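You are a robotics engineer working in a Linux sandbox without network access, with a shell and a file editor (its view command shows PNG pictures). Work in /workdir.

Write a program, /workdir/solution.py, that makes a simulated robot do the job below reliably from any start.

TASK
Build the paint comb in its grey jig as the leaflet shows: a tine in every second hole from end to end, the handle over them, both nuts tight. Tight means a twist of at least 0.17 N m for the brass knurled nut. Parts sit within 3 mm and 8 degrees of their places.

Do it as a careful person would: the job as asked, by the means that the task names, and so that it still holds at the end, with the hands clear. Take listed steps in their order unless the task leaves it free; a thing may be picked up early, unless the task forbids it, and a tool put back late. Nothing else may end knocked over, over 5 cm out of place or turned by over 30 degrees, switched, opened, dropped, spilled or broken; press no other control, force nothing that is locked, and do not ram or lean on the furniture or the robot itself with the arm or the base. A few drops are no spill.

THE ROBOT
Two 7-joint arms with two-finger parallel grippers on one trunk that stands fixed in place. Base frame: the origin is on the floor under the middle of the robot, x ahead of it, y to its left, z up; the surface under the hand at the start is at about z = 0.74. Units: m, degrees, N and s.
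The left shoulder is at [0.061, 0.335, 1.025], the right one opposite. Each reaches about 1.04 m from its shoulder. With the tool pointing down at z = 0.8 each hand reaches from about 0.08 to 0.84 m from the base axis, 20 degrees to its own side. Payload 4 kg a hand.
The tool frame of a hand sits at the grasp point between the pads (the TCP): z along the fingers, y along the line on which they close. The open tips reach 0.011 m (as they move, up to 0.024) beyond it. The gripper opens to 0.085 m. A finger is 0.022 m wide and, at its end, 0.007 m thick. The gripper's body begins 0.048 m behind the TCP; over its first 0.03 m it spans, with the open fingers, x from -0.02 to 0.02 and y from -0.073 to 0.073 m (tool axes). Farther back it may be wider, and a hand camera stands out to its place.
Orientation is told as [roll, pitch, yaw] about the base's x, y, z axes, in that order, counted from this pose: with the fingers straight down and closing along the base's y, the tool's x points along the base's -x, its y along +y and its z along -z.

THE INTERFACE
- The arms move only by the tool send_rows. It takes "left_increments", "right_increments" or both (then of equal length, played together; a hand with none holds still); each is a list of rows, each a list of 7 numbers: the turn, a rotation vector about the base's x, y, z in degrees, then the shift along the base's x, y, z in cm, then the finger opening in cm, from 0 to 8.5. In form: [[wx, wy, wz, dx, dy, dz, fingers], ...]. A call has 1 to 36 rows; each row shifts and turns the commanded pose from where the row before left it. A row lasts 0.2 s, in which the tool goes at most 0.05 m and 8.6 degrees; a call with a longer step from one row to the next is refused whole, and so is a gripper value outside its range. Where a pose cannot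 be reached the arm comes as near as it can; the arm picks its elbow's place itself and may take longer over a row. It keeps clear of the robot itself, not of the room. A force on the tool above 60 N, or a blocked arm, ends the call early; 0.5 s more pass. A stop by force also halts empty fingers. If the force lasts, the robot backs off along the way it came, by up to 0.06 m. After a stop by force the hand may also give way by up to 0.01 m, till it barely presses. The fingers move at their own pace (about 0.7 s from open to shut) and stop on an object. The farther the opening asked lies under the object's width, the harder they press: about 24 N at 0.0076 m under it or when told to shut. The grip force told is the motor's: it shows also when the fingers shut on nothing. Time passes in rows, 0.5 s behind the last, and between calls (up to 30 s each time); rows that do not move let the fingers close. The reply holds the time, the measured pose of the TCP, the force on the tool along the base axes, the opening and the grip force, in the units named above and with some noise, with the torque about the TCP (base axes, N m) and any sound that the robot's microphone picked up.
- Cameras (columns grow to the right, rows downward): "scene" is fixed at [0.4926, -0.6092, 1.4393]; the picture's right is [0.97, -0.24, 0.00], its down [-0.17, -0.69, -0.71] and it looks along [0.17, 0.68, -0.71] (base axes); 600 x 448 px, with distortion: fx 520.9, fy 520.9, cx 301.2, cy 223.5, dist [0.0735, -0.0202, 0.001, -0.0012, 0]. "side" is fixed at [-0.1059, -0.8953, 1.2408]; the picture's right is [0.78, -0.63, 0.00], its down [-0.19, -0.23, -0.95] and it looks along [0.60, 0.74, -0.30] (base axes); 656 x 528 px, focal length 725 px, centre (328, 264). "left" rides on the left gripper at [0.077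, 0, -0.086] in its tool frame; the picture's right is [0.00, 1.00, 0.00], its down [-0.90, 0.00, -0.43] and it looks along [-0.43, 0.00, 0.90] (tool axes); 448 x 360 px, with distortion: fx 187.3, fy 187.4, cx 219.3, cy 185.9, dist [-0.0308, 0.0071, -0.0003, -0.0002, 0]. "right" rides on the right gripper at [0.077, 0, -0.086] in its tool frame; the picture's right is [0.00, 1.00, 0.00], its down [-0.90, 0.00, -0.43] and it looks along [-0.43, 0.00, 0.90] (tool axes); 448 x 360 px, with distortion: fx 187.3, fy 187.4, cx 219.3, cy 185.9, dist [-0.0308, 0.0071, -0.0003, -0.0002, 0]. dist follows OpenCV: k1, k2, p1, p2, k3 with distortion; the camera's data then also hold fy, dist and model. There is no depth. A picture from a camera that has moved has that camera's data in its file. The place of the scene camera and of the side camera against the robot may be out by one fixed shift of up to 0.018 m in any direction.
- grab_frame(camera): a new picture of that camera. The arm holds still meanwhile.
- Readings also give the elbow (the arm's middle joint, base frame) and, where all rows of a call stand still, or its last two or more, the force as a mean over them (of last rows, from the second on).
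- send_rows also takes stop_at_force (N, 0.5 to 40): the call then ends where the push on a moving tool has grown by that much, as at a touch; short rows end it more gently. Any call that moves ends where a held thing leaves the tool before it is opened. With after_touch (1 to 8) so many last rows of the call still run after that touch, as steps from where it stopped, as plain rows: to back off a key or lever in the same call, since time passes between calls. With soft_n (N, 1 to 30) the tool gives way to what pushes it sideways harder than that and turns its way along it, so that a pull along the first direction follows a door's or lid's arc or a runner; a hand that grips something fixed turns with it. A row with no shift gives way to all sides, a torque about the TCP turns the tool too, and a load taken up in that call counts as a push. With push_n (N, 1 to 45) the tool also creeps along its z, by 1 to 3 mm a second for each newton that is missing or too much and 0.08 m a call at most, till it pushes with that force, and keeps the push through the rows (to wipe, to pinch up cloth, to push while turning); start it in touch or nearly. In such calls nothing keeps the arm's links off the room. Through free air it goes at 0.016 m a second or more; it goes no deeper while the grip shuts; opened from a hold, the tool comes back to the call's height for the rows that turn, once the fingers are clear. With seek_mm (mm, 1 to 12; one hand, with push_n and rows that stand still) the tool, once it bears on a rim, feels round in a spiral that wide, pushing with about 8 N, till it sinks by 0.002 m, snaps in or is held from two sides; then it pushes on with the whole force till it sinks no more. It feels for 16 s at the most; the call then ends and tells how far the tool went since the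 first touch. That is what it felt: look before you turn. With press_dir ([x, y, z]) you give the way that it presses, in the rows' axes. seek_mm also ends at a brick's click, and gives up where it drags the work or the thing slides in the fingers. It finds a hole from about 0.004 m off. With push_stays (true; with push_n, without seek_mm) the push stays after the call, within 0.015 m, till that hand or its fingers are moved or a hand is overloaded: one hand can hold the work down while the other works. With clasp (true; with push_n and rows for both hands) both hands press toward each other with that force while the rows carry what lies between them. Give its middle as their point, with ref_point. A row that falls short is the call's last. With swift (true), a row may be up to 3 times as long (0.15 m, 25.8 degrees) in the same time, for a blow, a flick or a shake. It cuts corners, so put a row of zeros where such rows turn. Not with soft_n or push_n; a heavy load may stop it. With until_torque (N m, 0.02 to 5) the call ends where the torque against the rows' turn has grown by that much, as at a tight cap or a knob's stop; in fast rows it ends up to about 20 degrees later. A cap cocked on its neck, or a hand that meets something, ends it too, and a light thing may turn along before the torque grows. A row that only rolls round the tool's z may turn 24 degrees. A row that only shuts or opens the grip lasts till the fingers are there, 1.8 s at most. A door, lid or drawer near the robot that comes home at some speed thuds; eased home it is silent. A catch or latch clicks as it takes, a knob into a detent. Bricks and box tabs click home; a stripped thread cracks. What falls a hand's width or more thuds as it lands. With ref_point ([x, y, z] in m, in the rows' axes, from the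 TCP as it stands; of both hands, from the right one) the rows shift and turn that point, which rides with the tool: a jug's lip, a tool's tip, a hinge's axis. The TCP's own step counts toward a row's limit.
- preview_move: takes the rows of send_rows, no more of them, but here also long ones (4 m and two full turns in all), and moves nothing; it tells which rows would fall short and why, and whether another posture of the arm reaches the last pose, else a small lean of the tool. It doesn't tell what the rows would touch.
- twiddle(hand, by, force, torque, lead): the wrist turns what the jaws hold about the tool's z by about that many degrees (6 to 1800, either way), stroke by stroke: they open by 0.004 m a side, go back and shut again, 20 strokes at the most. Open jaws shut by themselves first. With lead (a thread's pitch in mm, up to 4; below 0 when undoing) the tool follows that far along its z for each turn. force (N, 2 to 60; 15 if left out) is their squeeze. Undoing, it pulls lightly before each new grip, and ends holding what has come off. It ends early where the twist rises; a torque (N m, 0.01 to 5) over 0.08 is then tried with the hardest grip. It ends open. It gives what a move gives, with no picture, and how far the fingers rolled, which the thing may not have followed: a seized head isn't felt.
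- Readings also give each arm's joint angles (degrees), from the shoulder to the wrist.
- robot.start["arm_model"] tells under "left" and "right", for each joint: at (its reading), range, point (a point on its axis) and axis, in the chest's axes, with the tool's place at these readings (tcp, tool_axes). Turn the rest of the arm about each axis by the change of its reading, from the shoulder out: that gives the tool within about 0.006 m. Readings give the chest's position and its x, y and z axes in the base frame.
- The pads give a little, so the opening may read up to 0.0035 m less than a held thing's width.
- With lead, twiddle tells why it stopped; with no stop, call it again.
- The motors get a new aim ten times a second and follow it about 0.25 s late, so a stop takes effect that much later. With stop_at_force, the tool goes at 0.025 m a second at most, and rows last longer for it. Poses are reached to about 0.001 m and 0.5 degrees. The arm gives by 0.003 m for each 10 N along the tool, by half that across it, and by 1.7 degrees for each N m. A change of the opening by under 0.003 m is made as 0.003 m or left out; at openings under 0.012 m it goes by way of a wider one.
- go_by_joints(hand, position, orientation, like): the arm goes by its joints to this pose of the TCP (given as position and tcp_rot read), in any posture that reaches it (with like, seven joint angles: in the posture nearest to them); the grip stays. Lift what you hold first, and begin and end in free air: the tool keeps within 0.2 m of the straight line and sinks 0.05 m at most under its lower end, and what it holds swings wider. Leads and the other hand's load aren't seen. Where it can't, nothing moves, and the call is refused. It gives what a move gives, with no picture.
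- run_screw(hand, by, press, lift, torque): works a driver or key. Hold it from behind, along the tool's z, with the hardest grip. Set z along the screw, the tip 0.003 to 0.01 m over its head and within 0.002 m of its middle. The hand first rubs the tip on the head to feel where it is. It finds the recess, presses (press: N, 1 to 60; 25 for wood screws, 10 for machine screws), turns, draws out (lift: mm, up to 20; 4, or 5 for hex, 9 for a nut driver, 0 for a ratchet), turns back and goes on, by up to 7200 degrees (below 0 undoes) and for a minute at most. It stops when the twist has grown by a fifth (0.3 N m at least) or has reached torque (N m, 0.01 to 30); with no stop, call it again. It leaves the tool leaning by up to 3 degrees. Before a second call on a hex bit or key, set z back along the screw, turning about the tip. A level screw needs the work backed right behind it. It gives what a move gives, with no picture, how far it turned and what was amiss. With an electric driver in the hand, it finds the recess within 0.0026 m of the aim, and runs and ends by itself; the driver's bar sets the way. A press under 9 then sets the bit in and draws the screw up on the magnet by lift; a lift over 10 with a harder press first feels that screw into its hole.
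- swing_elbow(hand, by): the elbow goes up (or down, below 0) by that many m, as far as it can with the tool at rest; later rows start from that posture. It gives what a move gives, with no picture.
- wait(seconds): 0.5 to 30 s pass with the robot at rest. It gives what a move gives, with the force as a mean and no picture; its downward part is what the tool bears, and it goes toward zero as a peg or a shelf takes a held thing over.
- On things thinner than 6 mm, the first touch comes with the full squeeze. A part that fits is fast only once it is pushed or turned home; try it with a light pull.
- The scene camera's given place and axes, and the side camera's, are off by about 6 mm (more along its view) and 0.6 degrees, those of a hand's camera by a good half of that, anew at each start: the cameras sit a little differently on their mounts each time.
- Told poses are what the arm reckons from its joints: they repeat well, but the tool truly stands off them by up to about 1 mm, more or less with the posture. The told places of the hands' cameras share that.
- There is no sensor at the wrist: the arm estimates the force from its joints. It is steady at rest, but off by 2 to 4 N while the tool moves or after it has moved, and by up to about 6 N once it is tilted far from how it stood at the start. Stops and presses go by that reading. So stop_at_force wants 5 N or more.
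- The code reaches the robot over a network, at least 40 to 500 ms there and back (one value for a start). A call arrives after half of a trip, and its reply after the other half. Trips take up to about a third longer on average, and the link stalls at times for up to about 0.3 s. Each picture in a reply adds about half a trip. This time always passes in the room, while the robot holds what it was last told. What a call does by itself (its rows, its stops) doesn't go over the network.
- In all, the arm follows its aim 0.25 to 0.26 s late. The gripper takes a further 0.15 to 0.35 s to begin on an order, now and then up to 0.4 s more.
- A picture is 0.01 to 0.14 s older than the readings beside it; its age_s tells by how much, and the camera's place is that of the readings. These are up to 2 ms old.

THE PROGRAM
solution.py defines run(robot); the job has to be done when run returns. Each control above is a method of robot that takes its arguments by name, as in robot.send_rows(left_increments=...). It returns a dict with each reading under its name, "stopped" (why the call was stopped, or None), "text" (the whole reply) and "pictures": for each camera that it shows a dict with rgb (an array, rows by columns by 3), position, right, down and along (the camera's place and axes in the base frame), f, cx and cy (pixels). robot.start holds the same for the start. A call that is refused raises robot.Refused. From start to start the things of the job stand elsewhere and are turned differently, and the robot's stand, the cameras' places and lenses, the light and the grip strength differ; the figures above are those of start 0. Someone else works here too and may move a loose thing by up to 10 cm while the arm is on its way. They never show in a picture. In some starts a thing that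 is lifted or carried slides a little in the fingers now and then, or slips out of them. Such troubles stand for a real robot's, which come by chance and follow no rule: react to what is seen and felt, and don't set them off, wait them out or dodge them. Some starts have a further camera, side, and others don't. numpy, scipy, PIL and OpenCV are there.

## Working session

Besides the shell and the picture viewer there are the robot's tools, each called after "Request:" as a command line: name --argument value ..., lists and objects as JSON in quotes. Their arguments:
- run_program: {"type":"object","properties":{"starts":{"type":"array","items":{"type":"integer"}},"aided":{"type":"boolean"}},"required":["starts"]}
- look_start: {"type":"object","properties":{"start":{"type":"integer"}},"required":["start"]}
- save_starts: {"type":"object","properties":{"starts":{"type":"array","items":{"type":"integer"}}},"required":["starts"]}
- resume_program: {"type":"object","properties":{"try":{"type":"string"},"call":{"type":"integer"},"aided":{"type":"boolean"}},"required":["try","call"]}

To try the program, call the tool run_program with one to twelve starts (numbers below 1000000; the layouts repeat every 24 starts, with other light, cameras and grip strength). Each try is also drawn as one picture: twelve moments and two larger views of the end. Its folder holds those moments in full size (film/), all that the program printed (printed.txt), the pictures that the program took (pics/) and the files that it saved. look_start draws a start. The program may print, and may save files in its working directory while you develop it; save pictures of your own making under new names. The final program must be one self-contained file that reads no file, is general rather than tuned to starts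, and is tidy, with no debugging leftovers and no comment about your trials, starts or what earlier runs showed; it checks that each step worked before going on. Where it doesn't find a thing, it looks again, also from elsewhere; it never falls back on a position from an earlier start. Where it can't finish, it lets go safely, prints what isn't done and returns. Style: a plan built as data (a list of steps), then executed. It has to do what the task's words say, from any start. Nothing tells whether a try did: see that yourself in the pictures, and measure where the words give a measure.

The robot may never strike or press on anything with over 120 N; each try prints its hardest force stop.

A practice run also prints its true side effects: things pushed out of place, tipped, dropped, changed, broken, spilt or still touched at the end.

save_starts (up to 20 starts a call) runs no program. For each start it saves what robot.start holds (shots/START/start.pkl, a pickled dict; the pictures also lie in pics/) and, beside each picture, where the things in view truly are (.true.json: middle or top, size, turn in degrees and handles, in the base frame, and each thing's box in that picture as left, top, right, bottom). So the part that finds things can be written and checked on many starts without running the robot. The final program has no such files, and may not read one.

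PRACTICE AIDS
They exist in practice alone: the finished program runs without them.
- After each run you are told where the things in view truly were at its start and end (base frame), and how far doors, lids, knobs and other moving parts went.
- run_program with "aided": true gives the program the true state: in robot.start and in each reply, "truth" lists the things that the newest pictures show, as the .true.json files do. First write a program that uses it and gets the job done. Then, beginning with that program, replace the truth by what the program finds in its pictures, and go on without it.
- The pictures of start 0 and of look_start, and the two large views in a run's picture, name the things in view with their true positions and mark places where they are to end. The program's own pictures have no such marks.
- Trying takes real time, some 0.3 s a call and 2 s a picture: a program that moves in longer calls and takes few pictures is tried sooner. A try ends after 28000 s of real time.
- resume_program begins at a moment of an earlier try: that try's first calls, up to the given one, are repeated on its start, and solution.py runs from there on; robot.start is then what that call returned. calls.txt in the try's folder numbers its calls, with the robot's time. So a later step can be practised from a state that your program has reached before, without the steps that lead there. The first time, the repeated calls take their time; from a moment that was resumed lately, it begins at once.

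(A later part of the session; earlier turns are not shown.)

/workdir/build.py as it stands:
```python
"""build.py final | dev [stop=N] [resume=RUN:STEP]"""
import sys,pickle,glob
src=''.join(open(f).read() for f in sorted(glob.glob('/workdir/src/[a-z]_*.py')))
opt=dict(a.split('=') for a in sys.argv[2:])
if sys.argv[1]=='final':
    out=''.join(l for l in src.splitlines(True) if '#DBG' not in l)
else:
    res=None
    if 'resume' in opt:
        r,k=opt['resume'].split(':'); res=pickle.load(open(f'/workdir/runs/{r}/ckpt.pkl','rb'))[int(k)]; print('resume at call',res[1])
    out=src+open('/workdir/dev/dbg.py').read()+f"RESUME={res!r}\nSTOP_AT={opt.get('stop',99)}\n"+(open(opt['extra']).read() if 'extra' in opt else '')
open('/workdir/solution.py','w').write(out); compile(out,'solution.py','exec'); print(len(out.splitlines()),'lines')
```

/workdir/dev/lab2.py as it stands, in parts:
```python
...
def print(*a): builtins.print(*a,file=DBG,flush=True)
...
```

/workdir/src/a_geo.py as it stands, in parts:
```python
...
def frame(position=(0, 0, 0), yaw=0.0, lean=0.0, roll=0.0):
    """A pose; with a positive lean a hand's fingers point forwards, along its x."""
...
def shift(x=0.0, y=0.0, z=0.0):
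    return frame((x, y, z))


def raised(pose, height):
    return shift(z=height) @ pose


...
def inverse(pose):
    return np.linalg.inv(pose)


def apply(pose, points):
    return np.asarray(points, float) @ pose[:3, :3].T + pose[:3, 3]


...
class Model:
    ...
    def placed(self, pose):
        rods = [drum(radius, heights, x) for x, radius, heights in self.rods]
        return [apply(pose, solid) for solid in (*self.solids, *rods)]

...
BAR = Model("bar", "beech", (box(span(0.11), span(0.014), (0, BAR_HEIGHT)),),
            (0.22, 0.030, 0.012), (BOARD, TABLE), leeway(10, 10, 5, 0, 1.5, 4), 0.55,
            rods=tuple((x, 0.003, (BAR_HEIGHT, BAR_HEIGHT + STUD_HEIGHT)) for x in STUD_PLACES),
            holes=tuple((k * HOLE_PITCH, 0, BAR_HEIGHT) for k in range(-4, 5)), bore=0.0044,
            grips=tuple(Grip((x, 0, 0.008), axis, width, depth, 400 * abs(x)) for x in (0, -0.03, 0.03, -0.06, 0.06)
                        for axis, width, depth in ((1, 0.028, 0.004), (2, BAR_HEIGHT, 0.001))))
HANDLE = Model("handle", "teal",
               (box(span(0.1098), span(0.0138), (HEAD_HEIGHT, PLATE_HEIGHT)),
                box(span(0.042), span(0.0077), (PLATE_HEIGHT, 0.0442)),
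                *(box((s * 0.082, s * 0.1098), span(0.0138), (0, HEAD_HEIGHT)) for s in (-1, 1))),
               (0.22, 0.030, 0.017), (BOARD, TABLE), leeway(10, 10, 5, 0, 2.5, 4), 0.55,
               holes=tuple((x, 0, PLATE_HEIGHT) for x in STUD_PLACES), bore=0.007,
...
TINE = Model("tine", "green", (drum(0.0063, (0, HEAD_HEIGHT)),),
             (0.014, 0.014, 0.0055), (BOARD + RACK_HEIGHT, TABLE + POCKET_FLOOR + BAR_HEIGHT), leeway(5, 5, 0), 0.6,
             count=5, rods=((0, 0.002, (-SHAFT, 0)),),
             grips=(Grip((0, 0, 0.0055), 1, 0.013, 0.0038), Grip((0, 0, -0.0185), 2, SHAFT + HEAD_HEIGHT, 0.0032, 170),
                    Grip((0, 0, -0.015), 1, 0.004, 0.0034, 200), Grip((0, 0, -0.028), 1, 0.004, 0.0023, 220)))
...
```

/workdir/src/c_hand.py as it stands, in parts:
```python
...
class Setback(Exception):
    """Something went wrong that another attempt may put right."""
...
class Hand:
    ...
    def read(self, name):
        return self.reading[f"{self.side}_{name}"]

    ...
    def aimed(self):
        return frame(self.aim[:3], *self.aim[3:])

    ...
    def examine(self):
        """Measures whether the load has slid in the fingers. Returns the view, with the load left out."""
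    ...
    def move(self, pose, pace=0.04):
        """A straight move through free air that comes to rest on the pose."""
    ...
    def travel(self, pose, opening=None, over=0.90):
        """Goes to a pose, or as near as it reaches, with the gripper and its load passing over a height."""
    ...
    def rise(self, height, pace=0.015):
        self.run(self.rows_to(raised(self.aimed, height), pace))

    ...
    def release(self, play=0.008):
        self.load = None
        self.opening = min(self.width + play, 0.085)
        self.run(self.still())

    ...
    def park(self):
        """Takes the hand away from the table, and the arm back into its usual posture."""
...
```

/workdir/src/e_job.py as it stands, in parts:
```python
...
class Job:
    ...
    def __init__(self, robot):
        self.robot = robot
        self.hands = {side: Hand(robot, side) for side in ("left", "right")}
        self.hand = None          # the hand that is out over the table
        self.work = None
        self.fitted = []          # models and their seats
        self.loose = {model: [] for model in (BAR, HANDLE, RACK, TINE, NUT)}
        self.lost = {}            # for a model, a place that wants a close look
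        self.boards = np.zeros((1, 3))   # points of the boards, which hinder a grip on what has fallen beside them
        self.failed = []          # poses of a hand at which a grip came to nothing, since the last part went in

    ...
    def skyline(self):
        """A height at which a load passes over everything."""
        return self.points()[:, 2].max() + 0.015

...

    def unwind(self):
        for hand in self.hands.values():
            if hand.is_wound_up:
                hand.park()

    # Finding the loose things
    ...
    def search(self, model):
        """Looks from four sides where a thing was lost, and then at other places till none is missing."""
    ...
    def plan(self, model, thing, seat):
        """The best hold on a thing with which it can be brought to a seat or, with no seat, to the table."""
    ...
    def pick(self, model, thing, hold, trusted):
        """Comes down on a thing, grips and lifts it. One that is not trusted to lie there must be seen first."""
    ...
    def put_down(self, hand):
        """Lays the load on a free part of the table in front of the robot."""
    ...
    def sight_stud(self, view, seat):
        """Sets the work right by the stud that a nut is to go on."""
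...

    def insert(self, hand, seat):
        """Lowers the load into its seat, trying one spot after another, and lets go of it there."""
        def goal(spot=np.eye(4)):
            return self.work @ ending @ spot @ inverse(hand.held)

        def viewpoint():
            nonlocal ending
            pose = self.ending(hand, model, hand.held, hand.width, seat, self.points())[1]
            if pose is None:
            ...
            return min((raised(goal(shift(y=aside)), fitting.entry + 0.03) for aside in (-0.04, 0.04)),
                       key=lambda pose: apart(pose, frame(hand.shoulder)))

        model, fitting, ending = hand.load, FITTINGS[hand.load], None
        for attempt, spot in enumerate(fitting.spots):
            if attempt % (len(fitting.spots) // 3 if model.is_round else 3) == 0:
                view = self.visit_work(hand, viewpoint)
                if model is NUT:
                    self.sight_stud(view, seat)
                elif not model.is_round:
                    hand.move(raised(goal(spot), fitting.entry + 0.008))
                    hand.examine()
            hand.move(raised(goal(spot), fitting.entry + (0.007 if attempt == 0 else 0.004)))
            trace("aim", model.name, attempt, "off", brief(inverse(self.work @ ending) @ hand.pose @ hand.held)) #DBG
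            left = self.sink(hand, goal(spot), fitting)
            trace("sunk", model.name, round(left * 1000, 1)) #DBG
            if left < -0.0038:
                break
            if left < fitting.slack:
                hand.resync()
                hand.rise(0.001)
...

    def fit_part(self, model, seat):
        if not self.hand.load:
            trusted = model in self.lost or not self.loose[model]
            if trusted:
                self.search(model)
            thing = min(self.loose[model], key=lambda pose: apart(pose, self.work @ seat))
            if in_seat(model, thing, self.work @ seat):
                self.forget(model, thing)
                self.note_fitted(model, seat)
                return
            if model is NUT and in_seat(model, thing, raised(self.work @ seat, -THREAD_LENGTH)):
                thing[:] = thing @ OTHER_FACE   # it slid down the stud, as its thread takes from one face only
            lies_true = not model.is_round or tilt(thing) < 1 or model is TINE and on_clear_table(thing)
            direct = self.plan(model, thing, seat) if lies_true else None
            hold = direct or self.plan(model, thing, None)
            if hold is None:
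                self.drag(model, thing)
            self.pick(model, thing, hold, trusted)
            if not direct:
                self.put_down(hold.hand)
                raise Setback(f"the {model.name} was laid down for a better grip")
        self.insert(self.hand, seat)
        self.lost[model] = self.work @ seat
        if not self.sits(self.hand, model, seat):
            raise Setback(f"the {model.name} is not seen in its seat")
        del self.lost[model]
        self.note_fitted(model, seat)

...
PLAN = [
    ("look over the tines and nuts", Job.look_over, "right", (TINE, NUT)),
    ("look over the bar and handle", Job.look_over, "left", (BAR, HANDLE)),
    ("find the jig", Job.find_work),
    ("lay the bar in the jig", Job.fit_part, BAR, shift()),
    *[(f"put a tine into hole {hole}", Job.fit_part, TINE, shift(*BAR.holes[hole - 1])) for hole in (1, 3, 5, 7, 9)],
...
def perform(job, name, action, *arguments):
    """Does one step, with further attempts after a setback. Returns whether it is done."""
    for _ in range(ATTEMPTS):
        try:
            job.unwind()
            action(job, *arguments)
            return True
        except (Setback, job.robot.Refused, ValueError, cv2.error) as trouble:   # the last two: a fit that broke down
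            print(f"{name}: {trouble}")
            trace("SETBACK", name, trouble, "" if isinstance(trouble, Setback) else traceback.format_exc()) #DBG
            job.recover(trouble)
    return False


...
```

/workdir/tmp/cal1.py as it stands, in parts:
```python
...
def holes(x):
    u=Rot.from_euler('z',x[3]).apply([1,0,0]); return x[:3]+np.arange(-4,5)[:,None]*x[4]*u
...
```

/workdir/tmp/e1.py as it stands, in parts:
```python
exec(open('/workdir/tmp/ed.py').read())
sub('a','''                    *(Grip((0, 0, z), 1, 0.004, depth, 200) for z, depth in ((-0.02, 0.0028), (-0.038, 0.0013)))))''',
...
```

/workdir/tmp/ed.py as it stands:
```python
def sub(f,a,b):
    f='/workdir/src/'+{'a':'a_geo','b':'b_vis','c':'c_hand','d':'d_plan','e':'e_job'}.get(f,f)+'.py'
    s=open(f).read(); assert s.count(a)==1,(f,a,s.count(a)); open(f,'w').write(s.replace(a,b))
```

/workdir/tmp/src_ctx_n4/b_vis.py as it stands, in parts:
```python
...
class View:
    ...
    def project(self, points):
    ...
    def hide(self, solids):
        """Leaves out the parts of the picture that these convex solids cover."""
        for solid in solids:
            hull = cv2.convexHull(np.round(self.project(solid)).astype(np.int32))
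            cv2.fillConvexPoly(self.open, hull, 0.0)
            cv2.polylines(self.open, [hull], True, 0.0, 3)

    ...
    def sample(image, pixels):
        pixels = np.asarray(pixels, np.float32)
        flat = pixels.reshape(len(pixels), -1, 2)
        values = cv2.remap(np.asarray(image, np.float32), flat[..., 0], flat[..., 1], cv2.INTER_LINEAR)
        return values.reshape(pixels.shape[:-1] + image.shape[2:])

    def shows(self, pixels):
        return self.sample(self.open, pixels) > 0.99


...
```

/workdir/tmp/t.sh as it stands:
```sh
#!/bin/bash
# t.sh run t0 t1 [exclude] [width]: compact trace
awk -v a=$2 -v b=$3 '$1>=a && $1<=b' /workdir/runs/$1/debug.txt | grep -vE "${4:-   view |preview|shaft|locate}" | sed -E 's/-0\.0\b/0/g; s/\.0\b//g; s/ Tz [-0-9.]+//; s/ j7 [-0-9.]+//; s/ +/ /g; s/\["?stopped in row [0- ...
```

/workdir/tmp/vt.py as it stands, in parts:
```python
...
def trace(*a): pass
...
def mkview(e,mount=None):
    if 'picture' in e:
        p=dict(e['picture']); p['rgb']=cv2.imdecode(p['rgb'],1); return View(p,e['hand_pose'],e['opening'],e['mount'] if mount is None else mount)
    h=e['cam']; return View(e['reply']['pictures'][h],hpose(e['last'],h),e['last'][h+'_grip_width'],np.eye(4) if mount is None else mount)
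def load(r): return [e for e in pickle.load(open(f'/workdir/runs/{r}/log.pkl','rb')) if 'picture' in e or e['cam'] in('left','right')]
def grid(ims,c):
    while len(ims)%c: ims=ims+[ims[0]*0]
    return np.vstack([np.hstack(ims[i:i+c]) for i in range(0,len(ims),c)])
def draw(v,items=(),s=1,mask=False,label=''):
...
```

```bash
cd /workdir && bash tmp/t.sh 053_start1228 668 712 "xxx" 170; bash tmp/t.sh 053_start1228 838 856 "xxx" 170
```

```text
 668.1 #338 l 24 (730.6 141.2 890|123 -0.1 -0.2) e[0.6 0.2 0 0 -0.1 -0.2] F [0 1 1] w 0.0848 0.1 
 668.1 #339 view 95
 668.1 #339 sits nut (0 0.4 0|0 0 0) 0.85
 668.1 #339 STEP 12 set the second nut on its stud
 668.1 #339 plan nut (766.2 -273 749|0 0 0) 17.3 (right, (763.3 -273.8 776.9|-165 -10 0), (0, 0, 0.0055))
 672.3 #340 l 15 (410.5 480.4 1020.1|161.8 -0.2 -0.4) e[0.5 0.4 0.1 0.3 -0.2 -0.4] F [0 2 1] w 0.0848 0.1 
 676 #341 r 15 (747.4 -278.1 869.9|-164.7 -9.9 0.3) e[-0.6 -0.1 0.9 0.3 0.1 0.3] F [0 -0 0] w 0.0375 0.1 
 676 #342 view 96
 676 #342 sighted nut (766.1 -273.2 749|-165 0 0) 1 off (0.2 0.2 0|0 0 0)
 677.8 #343 r 4 (756.7 -276.1 812|-164.7 -9.9 0.3) e[-0.3 -0.1 1 0.3 0.1 0.3] F [0 0 -0] w 0.0375 0.2 
 680.2 #344 r 9 (763.4 -273.9 777.7|-164.7 -9.9 0.3) e[0.4 0.1 0.7 0.3 0.1 0.3] F [0.8, 0, -0.4] w 0.0375 0 6 
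 680.2 #345 view 97
 680.2 #345 sighted nut (765.6 -273.4 749|-165 0 0) 0.97 off (0.5 0.1 0.1|0 0 0)
 681.7 #346 r 1 (763.5 -274 778.2|-164.7 -9.9 0.3) e[0.5 0 1.2 0.3 0.1 0.3] F [0 0 -0] w 0.0243 26.7 
 683 #347 r 3 (762.9 -274.3 813|-164.7 -9.9 0.3) e[-0.1 -0.3 1 0.3 0.1 0.3] F [0.9, -0.3, -1] w 0.0243 26.8 
 686.3 #348 r 13 (706.5 -6.7 882.6|-150.4 -9.9 0.3) e[0.5 0.3 0.6 0.1 0.1 0.3] F [0 -0 -1] w 0.0243 27 
 686.3 #349 view 98
 686.3 #349 held nut (0 0.4 0.3|0 0 0) 0.65 abs (2.8 0.4 -28.9|0 9.9 0)
 686.3 #349 work (727.4 99.4 792|-90.5 0 0) 0.76 0.94 (-0.7 0.1 0|0 0 0)
 686.3 #349 stud (728.1 5.7 827|-90.5 0 0) 0.86 (-0.3 1.5 0|0 0 0)
 687.9 #350 r 3 (726.4 4.5 875.9|-150.4 -9.9 0.3) e[0.4 -0.5 0.9 0.1 0.1 0.3] F [0 0 -0] w 0.0243 26.5 
 687.9 #350 aim nut 0 off (-0.1 0.4 11.2|0 0 0.3)
 690.8 #351 r 7 (727.2 5.2 866.8|-150.4 -9.9 0.3) e[1.2 0.2 1.8 0.1 0.1 0.3] F [0 -0 -0] w 0.0243 26.4 6 
 690.8 #351 sunk nut 2.1
 692.4 #352 r 1 (727 5.3 870.6|-150.4 -9.9 0.3) e[1 0.3 0.6 0.1 0.1 0.3] F [0 -1 -0] w 0.0243 27.3 
 693.6 #353 r 3 (728.2 4.8 872.5|-150.4 -9.9 0.3) e[0.2 -0.2 0.5 0.1 0.1 0.3] F [-0 -0 0] w 0.0243 26.6 
 693.6 #353 aim nut 1 off (-1.8 1 7.8|0 0 0.3)
 695.3 #354 r 5 (728.3 5 868|-150.4 -10 0.3) e[0.3 0 3 0.1 0 0.3] F [-0 -0 2] w 0.0243 26.3 6 
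 695.3 #354 sunk nut 3.3
 696.2 #355 r 1 (729.3 4.9 870.5|-150.5 -10 0.3) e[1.3 -0.1 1.5 0 0 0.3] F [-0 0 0] w 0.0243 26.6 
 697.4 #356 r 3 (725.3 3.7 872.7|-150.4 -10 0.3) e[0.3 -0.3 0.7 0.1 0 0.3] F [0 -0 -0] w 0.0243 26.4 
 697.4 #356 aim nut 2 off (1.2 0.5 8|0 -0.1 0.3)
 699.1 #357 r 5 (725.4 3.8 868.4|-150.4 -10 0.3) e[0.4 -0.2 3.4 0.1 0 0.3] F [-0.2, 1, 2.7] w 0.0243 26.3 6 
 699.1 #357 sunk nut 3.7
 700 #358 r 1 (725.3 3.8 868.8|-150.4 -9.9 0.3) e[0.3 -0.2 -0.2 0.1 0.1 0.3] F [0.6, 1, -0.4] w 0.0243 26.8 
 701.2 #359 r 3 (725.5 6.2 873|-150.4 -9.9 0.3) e[0.5 0.2 1 0.1 0.1 0.3] F [0 0 0] w 0.0243 26.9 
 701.2 #359 aim nut 3 off (-0.2 -1.6 8.3|0 0 0.3)
 702.9 #360 r 5 (725.6 5.4 868.1|-150.4 -10 0.4) e[0.6 -0.6 3.1 0.1 0 0.4] F [0 -1 2] w 0.0243 26.8 6 
 702.9 #360 sunk nut 3.4
 703.8 #361 r 1 (725.4 5.3 869.4|-150.4 -9.9 0.3) e[0.4 -0.7 0.4 0.1 0.1 0.3] F [1, 0.1, -0.1] w 0.0243 26.4 
 705.1 #362 r 3 (727.6 2.9 873.1|-150.4 -9.9 0.3) e[0.6 -0.1 1.1 0.1 0.1 0.3] F [0 -0 -0] w 0.0243 26.3 
 705.1 #362 aim nut 4 off (-0.4 2.3 8.4|0 0 0.3)
 706.7 #363 r 5 (728.1 2.5 868.1|-150.4 -10.1 0.3) e[1.1 -0.5 3.1 0.1 -0.1 0.3] F [0.9, -0.3, 3] w 0.0243 26.5 6 
 706.7 #363 sunk nut 3.4
 707.8 #364 r 1 (727.3 3.3 870|-150.4 -9.9 0.4) e[0.3 0.3 1 0.1 0.1 0.4] F [0 -0 0] w 0.0243 26.5 
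 709 #365 r 3 (729.4 5.6 872.5|-150.4 -9.9 0.3) e[0.4 -0.4 0.5 0.1 0.1 0.3] F [0 -0 0] w 0.0243 26.4 
 709 #365 aim nut 5 off (-3.3 0.9 7.8|0 0 0.3)
 710.7 #366 r 5 (729.6 5.9 868|-150.4 -10 0.3) e[0.6 -0.1 3 0.1 0 0.3] F [-0 -1 3] w 0.0243 26.2 6 
 710.7 #366 sunk nut 3.3
 711.8 #367 r 1 (729.6 5.9 869.6|-150.4 -9.9 0.3) e[0.6 -0.1 0.6 0.1 0.1 0.3] F [-0 -0 -0] w 0.0243 26.8 
 839.1 #455 r 9 (398.1 26.2 767.5|-105.2 -10.1 0.2) e[0.1 0.2 -0.5 -0.2 -0.1 0.2] F [0 -0 -0] w 0.0381 0 6 
 839.1 #456 view 107
 839.1 #456 sighted nut (398.8 28.5 740|-105 0 0) 0.78 off (0.8 -0.1 0.1|0 0 0)
 840.9 #457 r 1 (398.3 26.1 767.7|-105.3 -10.1 0.2) e[0.3 0.1 -0.3 -0.3 -0.1 0.2] F [0 -0 -0] w 0.0243 25.8 
 842.1 #458 r 3 (398.9 26.3 803|-105.3 -10.1 0.2) e[0.9 0.3 0 -0.3 -0.1 0.2] F [0 -0 -1] w 0.0243 25.8 
 845.6 #459 r 14 (706.8 -5.7 880.9|-150.4 -10.1 0.1) e[-0.2 0.3 -0.1 -0.4 -0.1 0.1] F [0 -1 -0] w 0.0243 25.4 
 845.6 #460 view 108
 845.6 #460 held nut (0 0 -0.8|0 0 0) 0.73 abs (2.6 0 -28.5|0 10.1 0)
 845.6 #460 work (727.9 99.6 792|-90 0 0) 0.86 0.96 (0.2 -0.9 0|0.1 0 0)
 845.6 #460 stud (729.1 5.5 827|-90 0 0) 0.93 (0.1 1.3 0|0 0 0)
 847.3 #461 r 3 (727.2 4.6 873.4|-150.4 -10.1 0.1) e[0.2 0.6 -0.6 -0.4 -0.1 0.1] F [1 -0 -0] w 0.0243 26 
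 847.3 #461 aim nut 0 off (-0.3 -0.1 10.2|-0.4 0 0.1)
 849.6 #462 r 8 (726.5 4.3 861.5|-150.3 -9.9 0.1) e[-0.5 0.3 -1.5 -0.3 0.1 0.1] F [-0 -0 -1] w 0.0243 26.1 6 
 849.6 #462 sunk nut -1.7
 850.5 #463 r 1 (726.9 4.7 862.1|-150.4 -9.9 0.1) e[-0.1 0.7 -0.9 0.1 0.1 0.1] F [-1 -0 -1] w 0.0243 25.3 
 852.2 #464 r 1 (727.5 4.6 863.3|-150.4 -9.9 0.1) e[0.5 0.6 0.3 0.1 0.1 0.1] F [-0 0 -0] w 0.0324 0.2 
 854.1 #465 r 2 (727.6 4.8 894.1|-150.4 -9.9 0.1) e[0.6 0.8 1.1 0.1 0.1 0.1] F [-0.2, 0, -0.5] w 0.0324 0.1 
 855.3 #466 r 3 (728.3 5.1 900.9|-150.4 -9.9 0.1) e[0.3 0.1 0.9 0.1 0.1 0.1] F [-0 0 -0] w 0.0324 0 
 855.3 #467 view 109
 855.3 #467 work (728.4 99.7 792|-90.1 0 0) 0.74 0.84 (-0.1 -0.8 0|-0.1 0 0)
```

```bash
cd /workdir && bash tmp/t.sh 053_start1200 418 486 "xxx" 150 | grep -vE "^ *[0-9.]+ (#[0-9]+)? +[lr] "
```

```text
 422.1 #239 view 61
 422.1 #239 held tine (0 0 0|0 0 0) 0.23 abs (5.1 0 -27.2|0 -44.7 0)
 422.1 #239 work (628.4 58 792|-90.5 0 0) 0.64 0.88 (-7.3 0.9 0|-0.2 0 0)
 426.8 #241 view 62
 426.8 #241 held tine (0.2 0 -0.2|0 0 0) 0.4 abs (5.1 0 -27.5|0 -44.7 0)
 426.8 #241 work (627.6 51.1 792|-90.3 0 0) 0.93 0.96 (-0.3 -2.8 0|1.7 0 0)
 426.8 #241 work (627.9 131.3 792|-90.2 0 0) 0.35 0.47 (-2.6 0.6 0|-2.2 0 0)
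 426.8 #241 work (627.6 51.1 792|-90.3 0 0) 0.95 1 (-0.4 0.2 0|0 0 0)
 426.8 #241 work (627.6 51.1 792|-90.3 0 0) 0.95 1 (0 0 0|0 0 0)
 432.1 #243 view 63
 432.1 #243 held tine (0 0 0.2|0 0 0) 0.23 abs (5.3 0 -27|0 -44.7 0)
 432.1 #243 work (628.2 51 792|-90.5 0 0) 0.66 0.4 (0.1 0.6 0|-0.2 0 0)
 434 #244 aim tine 0 off (0.3 -0.3 44.2|0.1 0.1 -0.1)
 438.8 #246 sunk tine 1.2
 444.1 #251 view 64
 444.1 #251 work (628.7 54.3 792|-90.1 0 0) 0.71 0.93 (-3.2 1 0|0.3 0 0)
 444.1 #251 sits tine (5.6 0.3 0|0 0 0) 0.63
 444.1 #251 SETBACK put a tine into hole 9 the tine is not seen in its seat 
 447.3 #253 view 65
 451.1 #255 view 66
 454.9 #257 view 67
 458.7 #259 view 68
 458.7 #259 shaft (643.5 1.9 788.6|95.5 86 180) 94 788.2 0 0.33
 458.7 #259 locate tine [((628.9 -20.4 808|0 0 0), (1)), ((628.6 118.6 808|0 0 0), (0.48)), ((643.5 1.9 788.6|95.5 86 180), (0)), ((632.2 48.5 804|0 0
 458.7 #259 stock tine [(628.9 -20.4 808|0 0 0)] 
 458.7 #259 plan tine (628.9 -20.4 808|0 0 0) 3.5 (right, (628.9 -20.4 834.5|-105 0 0), (0, 0, 0.0055))
 464.3 #261 view 69
 464.3 #261 sighted tine (628.6 -20.2 808|-105 0 0) 0.88 off (-0.2 -0.3 0|0 0 0)
 468.7 #264 view 70
 468.7 #264 sighted tine (628.3 -20.3 808|-105 0 0) 0.94 off (0.2 -0.3 0|0 0 0)
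 473.7 #268 view 71
 473.7 #268 held tine (0 -0.4 0.4|0 0 0) 0.8 abs (0.9 -0.4 -25.6|0 0.4 0)
 473.7 #268 work (628.7 48.9 792|-90.3 0 0) 0.58 0.58 (5.3 0 0|-0.2 0 0)
 475.6 #269 aim tine 0 off (-1.3 0.3 42.6|-0.4 -0.5 -0.1)
 480.4 #271 sunk tine -0.6
 485.2 #276 view 72
 485.2 #276 work (629 49.5 792|-90.3 0 0) 0.62 0.64 (-0.6 0.3 0|0 0 0)
 485.2 #276 sits tine (-1 0.4 0|0 0 0) 1
 485.2 #276 STEP 9 set the handle over the tines
```

```bash
cd /workdir && cat > tmp/nutstat.py <<'E'
import glob,re,numpy as np
ok=[];bad=[];seq=[]
for f in sorted(glob.glob('/workdir/runs/0[3-5]*/debug.txt')):
    if int(f.split('/')[3][:3])<40: continue
    L=open(f).read().splitlines(); cur=[]
    for l in L:
        m=re.search(r'aim nut (\d+)',l)
        if m and m.group(1)=='0':
            if cur: seq.append((f.split('/')[3],cur))
            cur=[]
        m=re.search(r'sunk nut (\S+)',l)
        if m: cur.append(float(m.group(1)))
    if cur: seq.append((f.split('/')[3],cur))
first=[s[-1] for _,s in seq if s[-1]<2]
print(len(seq),np.histogram(first,np.arange(-4,2.6,.5)))
for n,s in seq:
    if len(s)>1: print(n,s)
E
python tmp/nutstat.py
```

```text
116 (array([ 0,  0,  0,  0,  2,  5, 16, 29, 26, 20,  8,  6,  0]), array([-4. , -3.5, -3. , -2.5, -2. , -1.5, -1. , -0.5,  0. ,  0.5,  1. ,
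        1.5,  2. ,  2.5]))
045_start720 [2.8, 3.2, 0.1]
045_start733 [3.4, 3.5, 0.3]
045_start733 [3.4, 3.2, 0.1]
048_start968 [3.2, 3.6, 0.8]
048_start970 [3.3, 3.3, -0.3]
048_start974 [2.6, 3.4, 3.5, -0.1]
048_start978 [3.3, 3.2, -0.1]
048_start979 [3.1, 3.5, -0.4]
048_start979 [3.6, 3.6, 0.7]
048_start983 [3.3, 3.4, -0.6]
049_start4 [3.0, 3.1, 3.0, 3.1, 2.8, 2.8, 2.8, 2.6, 2.8, 2.7, 2.7, 2.6, 2.5, 2.5, 2.6, 2.6]
050_start12 [3.3, 3.2, 0.3]
050_start13 [3.3, 3.4]
050_start13 [3.1, 3.2, -0.4]
050_start21 [2.1, 3.2, 0.1]
050_start7 [3.7, 3.6]
053_start1200 [3.4, 3.4, -0.3]
053_start1201 [2.9, 3.1, 0.9]
053_start1203 [3.6, -0.6]
053_start1207 [3.4, 3.4, 0.0]
053_start1208 [3.1, 3.2, 0.2]
053_start1209 [3.4, 3.4, 1.1]
053_start1228 [2.1, 3.3, 3.7, 3.4, 3.4, 3.3, 3.2, 3.1, 3.3, 3.4, 3.4, 3.3, 3.4, 3.3, 3.3, 3.3, 3.3, 3.1, 3.2, 3.0, 3.2, 3.1, 3.1, 2.9]
053_start1252 [2.7, 3.5, 0.4]
```

```bash
cd /workdir && cat > tmp/tinecheck.py <<'E'
exec(open('/workdir/tmp/vt.py').read())
import re,os
rows=[];ims=[]
for d in sorted(glob.glob('/workdir/runs/04[58]*')+glob.glob('/workdir/runs/05[03]*')):
    if not os.path.exists(d+'/log.pkl'): continue
    r=d.split('/')[-1]; L=load(r); txt=open(d+'/debug.txt').read().splitlines()
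    last=None;lastwork=None
    for k,l in enumerate(txt):
        m=re.search(r'   view (\d+)',l)
        if m: prev,last=last,int(m.group(1))
        if 'aim handle 0' in l:
            e=L[prev]; v=mkview(e)
            held=[it for it in e['items'] if it[0]=='handle']; bar=[it for it in e['items'] if it[0]=='bar']
            if not bar: print(r,'no bar'); continue
            v.hide(HANDLE.placed(held[0][1]))
            out=[]
            for h in (0,2,4,6,8):
                pose=bar[-1][1]@shift(*BAR.holes[h])
                sh=v.shows(v.project(apply(pose,TINE.solids[0]))).mean()
                px=v.project(apply(pose,[TINE.middle]))
                g=float(v.sample(cv2.dilate(v.tints['green'],np.ones((5,5))),px)[0])
                out.append((round(float(sh),1),round(g,2)))
            print(r,prev,out)
            if len(ims)<12 and r.startswith('053'): ims.append(draw(v,[(TINE,bar[-1][1]@shift(*BAR.holes[h])) for h in (0,2,4,6,8)],1,label=r))
cv2.imwrite('/workdir/tmp/a.png',grid(ims,4))
E
python tmp/tinecheck.py
```

```text
045_start720 45 [(0.0, 0.0), (0.5, 1.0), (1.0, 1.0), (1.0, 1.0), (1.0, 1.0)]
045_start721 47 [(0.0, 0.04), (0.6, 1.0), (1.0, 1.0), (1.0, 1.0), (1.0, 1.0)]
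045_start722 65 [(0.0, 0.0), (0.8, 1.0), (1.0, 1.0), (1.0, 1.0), (1.0, 1.0)]
045_start723 46 [(0.0, 0.17), (0.4, 1.0), (1.0, 1.0), (1.0, 1.0), (1.0, 1.0)]
045_start724 55 [(0.0, 0.0), (0.0, 1.0), (1.0, 1.0), (1.0, 1.0), (1.0, 1.0)]
045_start726 41 [(0.0, 0.12), (0.6, 1.0), (1.0, 1.0), (1.0, 1.0), (1.0, 1.0)]
045_start729 41 [(0.0, 0.23), (0.8, 1.0), (1.0, 1.0), (1.0, 1.0), (1.0, 1.0)]
045_start731 41 [(0.0, 0.0), (0.6, 1.0), (1.0, 1.0), (1.0, 1.0), (1.0, 1.0)]
045_start732 57 [(0.0, 1.0), (0.8, 1.0), (1.0, 1.0), (1.0, 1.0), (1.0, 1.0)]
045_start733 41 [(0.0, 0.07), (0.8, 1.0), (1.0, 1.0), (1.0, 1.0), (1.0, 1.0)]
045_start735 42 [(0.0, 0.08), (0.7, 1.0), (1.0, 1.0), (1.0, 1.0), (1.0, 1.0)]
045_start742 45 [(0.0, 0.15), (0.5, 1.0), (1.0, 1.0), (1.0, 1.0), (1.0, 1.0)]
048_start965 41 [(0.0, 0.08), (0.7, 1.0), (1.0, 1.0), (1.0, 1.0), (1.0, 1.0)]
048_start967 41 [(0.0, 0.03), (0.0, 1.0), (1.0, 1.0), (1.0, 1.0), (1.0, 1.0)]
048_start968 46 [(0.0, 0.39), (0.8, 1.0), (1.0, 1.0), (1.0, 1.0), (1.0, 1.0)]
048_start970 41 [(0.0, 0.09), (0.5, 1.0), (1.0, 1.0), (1.0, 1.0), (1.0, 1.0)]
048_start974 41 [(0.0, 0.0), (0.4, 1.0), (1.0, 1.0), (1.0, 1.0), (1.0, 1.0)]
048_start976 41 [(0.0, 0.76), (0.7, 1.0), (1.0, 1.0), (1.0, 1.0), (1.0, 1.0)]
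048_start977 41 [(0.0, 0.02), (0.8, 1.0), (1.0, 1.0), (1.0, 1.0), (1.0, 1.0)]
048_start978 41 [(0.0, 0.65), (1.0, 1.0), (1.0, 1.0), (1.0, 1.0), (1.0, 1.0)]
048_start979 63 [(0.0, 0.32), (1.0, 1.0), (1.0, 1.0), (1.0, 1.0), (1.0, 1.0)]
048_start980 41 [(0.0, 1.0), (1.0, 1.0), (1.0, 1.0), (1.0, 1.0), (1.0, 1.0)]
048_start981 50 [(0.0, 0.02), (0.3, 1.0), (1.0, 1.0), (1.0, 1.0), (1.0, 1.0)]
048_start983 45 [(0.0, 0.03), (0.5, 1.0), (1.0, 1.0), (1.0, 1.0), (1.0, 1.0)]
050_start1 41 [(0.0, 0.03), (0.7, 1.0), (1.0, 1.0), (1.0, 1.0), (1.0, 1.0)]
050_start13 153 [(0.0, 0.53), (0.8, 1.0), (1.0, 1.0), (1.0, 1.0), (1.0, 1.0)]
050_start15 51 [(0.0, 0.11), (0.8, 1.0), (1.0, 1.0), (1.0, 1.0), (1.0, 1.0)]
050_start16 78 [(0.0, 0.72), (0.8, 1.0), (1.0, 1.0), (1.0, 1.0), (1.0, 1.0)]
050_start18 67 [(0.0, 0.66), (0.7, 1.0), (1.0, 1.0), (1.0, 1.0), (1.0, 1.0)]
050_start21 85 [(0.0, 1.0), (0.8, 1.0), (1.0, 1.0), (1.0, 1.0), (1.0, 1.0)]
050_start3 79 [(0.0, 0.29), (0.7, 1.0), (1.0, 1.0), (1.0, 1.0), (1.0, 1.0)]
050_start3 109 [(0.0, 0.06), (0.7, 1.0), (1.0, 1.0), (1.0, 1.0), (1.0, 1.0)]
050_start6 68 [(0.0, 0.1), (0.8, 1.0), (1.0, 1.0), (1.0, 1.0), (1.0, 1.0)]
050_start8 89 [(0.0, 0.52), (0.9, 1.0), (1.0, 1.0), (1.0, 1.0), (1.0, 1.0)]
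053_start1200 85 [(0.0, 0.87), (0.6, 1.0), (1.0, 1.0), (1.0, 1.0), (1.0, 1.0)]
053_start1201 41 [(0.0, 0.07), (0.7, 1.0), (1.0, 1.0), (1.0, 1.0), (1.0, 1.0)]
053_start1202 55 [(0.0, 0.08), (0.9, 1.0), (1.0, 1.0), (1.0, 1.0), (1.0, 1.0)]
053_start1203 61 [(0.0, 0.02), (0.6, 1.0), (1.0, 1.0), (1.0, 1.0), (1.0, 1.0)]
053_start1204 68 [(0.0, 0.05), (0.0, 1.0), (1.0, 1.0), (1.0, 1.0), (1.0, 1.0)]
053_start1205 85 [(0.0, 0.5), (0.7, 1.0), (1.0, 1.0), (1.0, 1.0), (1.0, 1.0)]
053_start1206 65 [(0.0, 0.04), (0.4, 1.0), (1.0, 1.0), (1.0, 1.0), (1.0, 1.0)]
053_start1207 41 [(0.0, 0.03), (0.0, 1.0), (1.0, 1.0), (1.0, 1.0), (1.0, 1.0)]
053_start1208 42 [(0.0, 0.5), (0.9, 1.0), (1.0, 1.0), (1.0, 1.0), (1.0, 1.0)]
053_start1209 41 [(0.0, 0.42), (0.8, 1.0), (1.0, 1.0), (1.0, 1.0), (1.0, 1.0)]
053_start1228 72 [(0.0, 0.2), (0.0, 1.0), (1.0, 1.0), (1.0, 1.0), (1.0, 1.0)]
053_start1252 62 [(0.0, 0.04), (0.1, 1.0), (1.0, 1.0), (1.0, 1.0), (1.0, 1.0)]
```

View /workdir/tmp/a.png

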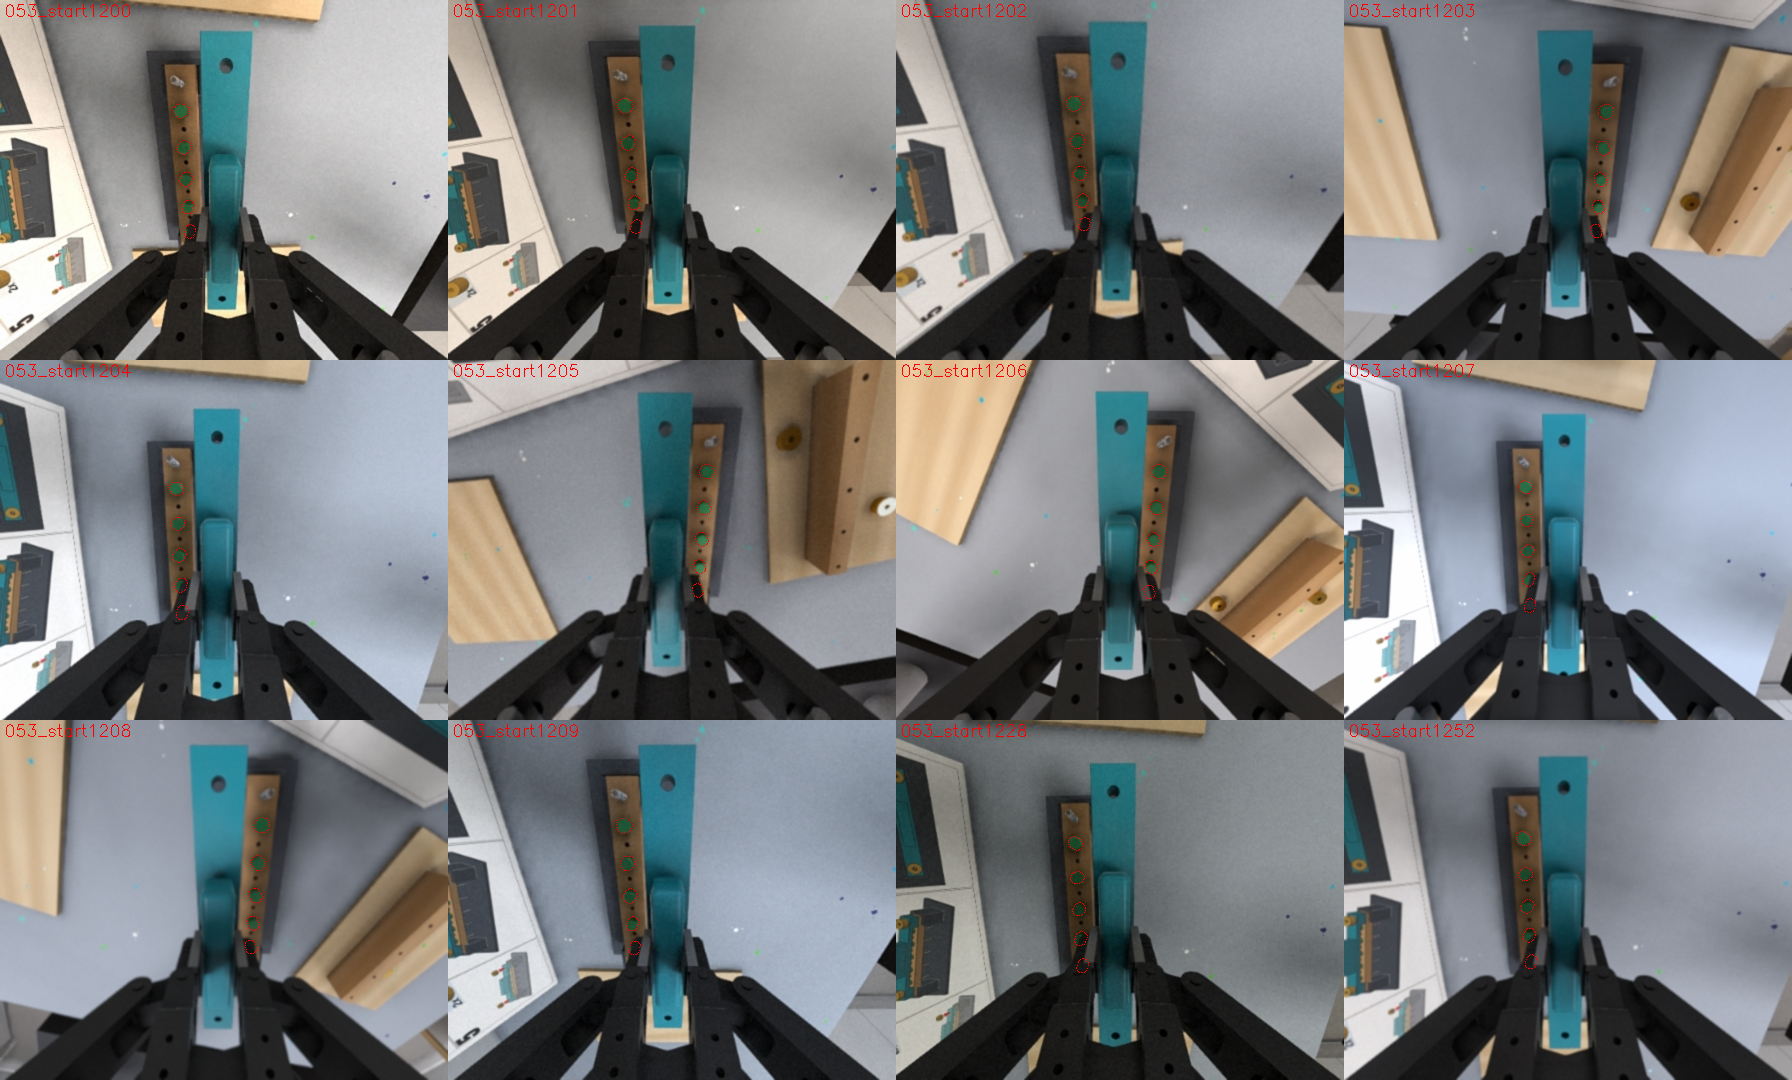

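```bash
cd /workdir && cp -r src tmp/src_ctx_n5 && cat tmp/ed.py && cat dev/droplab.py && python - <<'E'
exec(open('/workdir/tmp/ed.py').read())
sub('e','''        self.fitted = []          # models and their seats
''','''        self.fitted = []          # models and their seats
        self.knocked_out = []     # the same of parts that have to be fitted again
''')
sub('e','''    def unwind(self):
        for hand in self.hands.values():
            if hand.is_wound_up:
                hand.park()
''','''    def prepare(self):
        """Puts right what would hinder the next step."""
        for hand in self.hands.values():
            if hand.is_wound_up:
                hand.park()
        while self.knocked_out:
            self.fit_part(*self.knocked_out[-1])
            self.knocked_out.pop()
''')
sub('e','''            job.unwind()
''','''            job.prepare()
''')
sub('e','''    def insert(self, hand, seat):''','''    def count_tines(self, hand):
        """Looks past the handle in the fingers whether all tines are still in their holes."""
        def is_missing(model, seat):
            head = view.project(apply(self.work @ seat, model.solids[0]))
            return model is TINE and view.shows(head).all() and view.sample(view.tints["green"], head).max() < 0.3

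        hand.travel(shift(*0.05 * hand.aimed[:2, 0]) @ hand.aimed, over=self.skyline())
        view = hand.examine()
        trace("count", [(round(float(view.shows(h).mean()), 2), round(float(view.sample(view.tints["green"], h).max()), 2)) for h in [view.project(apply(self.work @ s, m.solids[0])) for m, s in self.fitted[1:]]]) #DBG
        self.knocked_out = [part for part in self.fitted if is_missing(*part)]
        if self.knocked_out:
            self.fitted = [part for part in self.fitted if not is_missing(*part)]
            self.lost[TINE] = self.work
            raise Setback("a tine has been knocked out of its hole")

    def insert(self, hand, seat):''')
sub('e','''                    self.sight_stud(view, seat)
                elif not model.is_round:
''','''                    self.sight_stud(view, seat)
                if model is HANDLE:
                    self.count_tines(hand)
                if not model.is_round:
''')
sub('e','''    def fit_part(self, model, seat):
        if not self.hand.load:
''','''    def fit_part(self, model, seat):
        if self.hand.load not in (None, model):
            self.put_down(self.hand)
        if not self.hand.load:
''')
E
grep -n "unwind\|prepare" src/*.py dev/*.py
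```

```text
def sub(f,a,b):
    f='/workdir/src/'+{'a':'a_geo','b':'b_vis','c':'c_hand','d':'d_plan','e':'e_job'}.get(f,f)+'.py'
    s=open(f).read(); assert s.count(a)==1,(f,a,s.count(a)); open(f,'w').write(s.replace(a,b))

# ---- drop lab: the fingers open at a random moment of a carry
LAB=dict(mean={'bar':18,'tine':10,'handle':18,'nut':10},most=2,skip_tighten=True)
_L=dict(rng=None,left=None,n={},load=None)
_send=Hand.send
def send(self,rows,**o):
    if self.load and not o.get('push_n') and _L['n'].get(_S['step'],0)<LAB['most']:
        if _L['left'] is None: _L['left']=_L['rng'].exponential(LAB['mean'][self.load.name])
        dur=.2*len(rows)+.5
        if _L['left']<.2*len(rows) and len(rows)>1:
            n=max(int(_L['left']/.2)-1,0); rows=[list(r) for r in rows[:n+3]]
            for r in rows[n:]: r[6]=100*(self.width+.015)
            _L['left']=None; _L['n'][_S['step']]=_L['n'].get(_S['step'],0)+1
            model,self.load=self.load,None; self.opening=self.width+.015
            _send(self,rows[-36:] if len(rows)<=36 else rows,**o); self.resync()
            trace('DROP',model.name,'row',n,brief(self.pose@self.held))
            raise Slip(model,self.pose@self.held)
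        _L['left']=max(_L['left']-dur,0)
    return _send(self,rows,**o)
Hand.send=send
_plan=Job.plan
def plan(self,model,thing,seat):
    if seat is not None:
        T=[t for t in _S.get('truth') or [] if t['name'].endswith(model.name)]
        mid=apply(thing,(0,0,{'tine':-.0185,'nut':.0055,'bar':.0235,'handle':.0222}[model.name]))
        if T:
            t=min(T,key=lambda t:np.linalg.norm(t['centre']-mid))
            trace('TRUE',model.name,'err',np.round((mid-t['centre'])*1e3),'tilt',t['tilt'],round(tilt(thing)),'w',brief(inverse(self.work)@thing@shift(*model.middle)))
    return _plan(self,model,thing,seat)
Job.plan=plan
_run2=run
def run(robot):
    _L['rng']=np.random.default_rng(int(robot.start['pictures']['scene']['rgb'].astype(int).sum())%99991)
    if LAB['skip_tighten']: PLAN[:]=[s for s in PLAN if s[1] is not Job.tighten]
    _run2(robot)
_perform=perform
def perform(job,name,action,*a):
    n=[0]
    def act(job,*a):
        try: action(job,*a)
        except Setback as e:
            n[0]=n[0]+1 if 'no hand' in str(e) or 'was found' in str(e) else 0
            if n[0]>=3: show_truth(job,'tine','nut','bar','handle'); raise KeyboardInterrupt
            raise
    try: return _perform(job,name,act,*a)
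    except KeyboardInterrupt: trace('GAVE UP'); return False
src/e_job.py:75:    def prepare(self):
src/e_job.py:648:            job.prepare()
```

```bash
cd /workdir && python - <<'E'
exec(open('/workdir/tmp/ed.py').read())
sub('e','''        if self.hand.load not in (None, model):
            self.put_down(self.hand)
''','''        load = self.hand.load
        if load not in (None, model):
            self.put_down(self.hand)
            self.search(load)
''')
E
cat > dev/knocklab.py <<'E'

# ---- knock lab: a seated tine is taken out and dropped behind the job's back
_K=dict(done=False)
def knock(job):
    if _K['done']: return
    rng=np.random.default_rng(int(job.robot.start['pictures']['scene']['rgb'].astype(int).sum())%99991)
    k=int(rng.choice([1,1,2,3,4,5,5])); model,seat=job.fitted[k]
    saved=list(job.fitted); del job.fitted[k]
    _K['done']=True
    try:
        thing=job.work@seat; job.loose[TINE]=[thing]
        hold=job.plan(TINE,thing,seat); job.pick(TINE,thing,hold,True)
        hand=hold.hand; side=np.sign((inverse(job.work)@frame((0.3,job.work[1,3]+0.1,0)))[1,3])
        hand.travel(shift(*side*0.06*job.work[:3,1])@hand.aimed,over=job.skyline()); hand.move(raised(hand.aimed,-0.05)); hand.release(0.03); hand.rise(0.06)
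    finally:
        trace('KNOCKED',k); job.fitted=saved; job.lost.clear(); job.loose[TINE]=[]
PLAN[:]=PLAN[:9]+[('knock',knock)]+PLAN[9:10]
E
python build.py dev extra=dev/knocklab.py
```

```text
1927 lines
```

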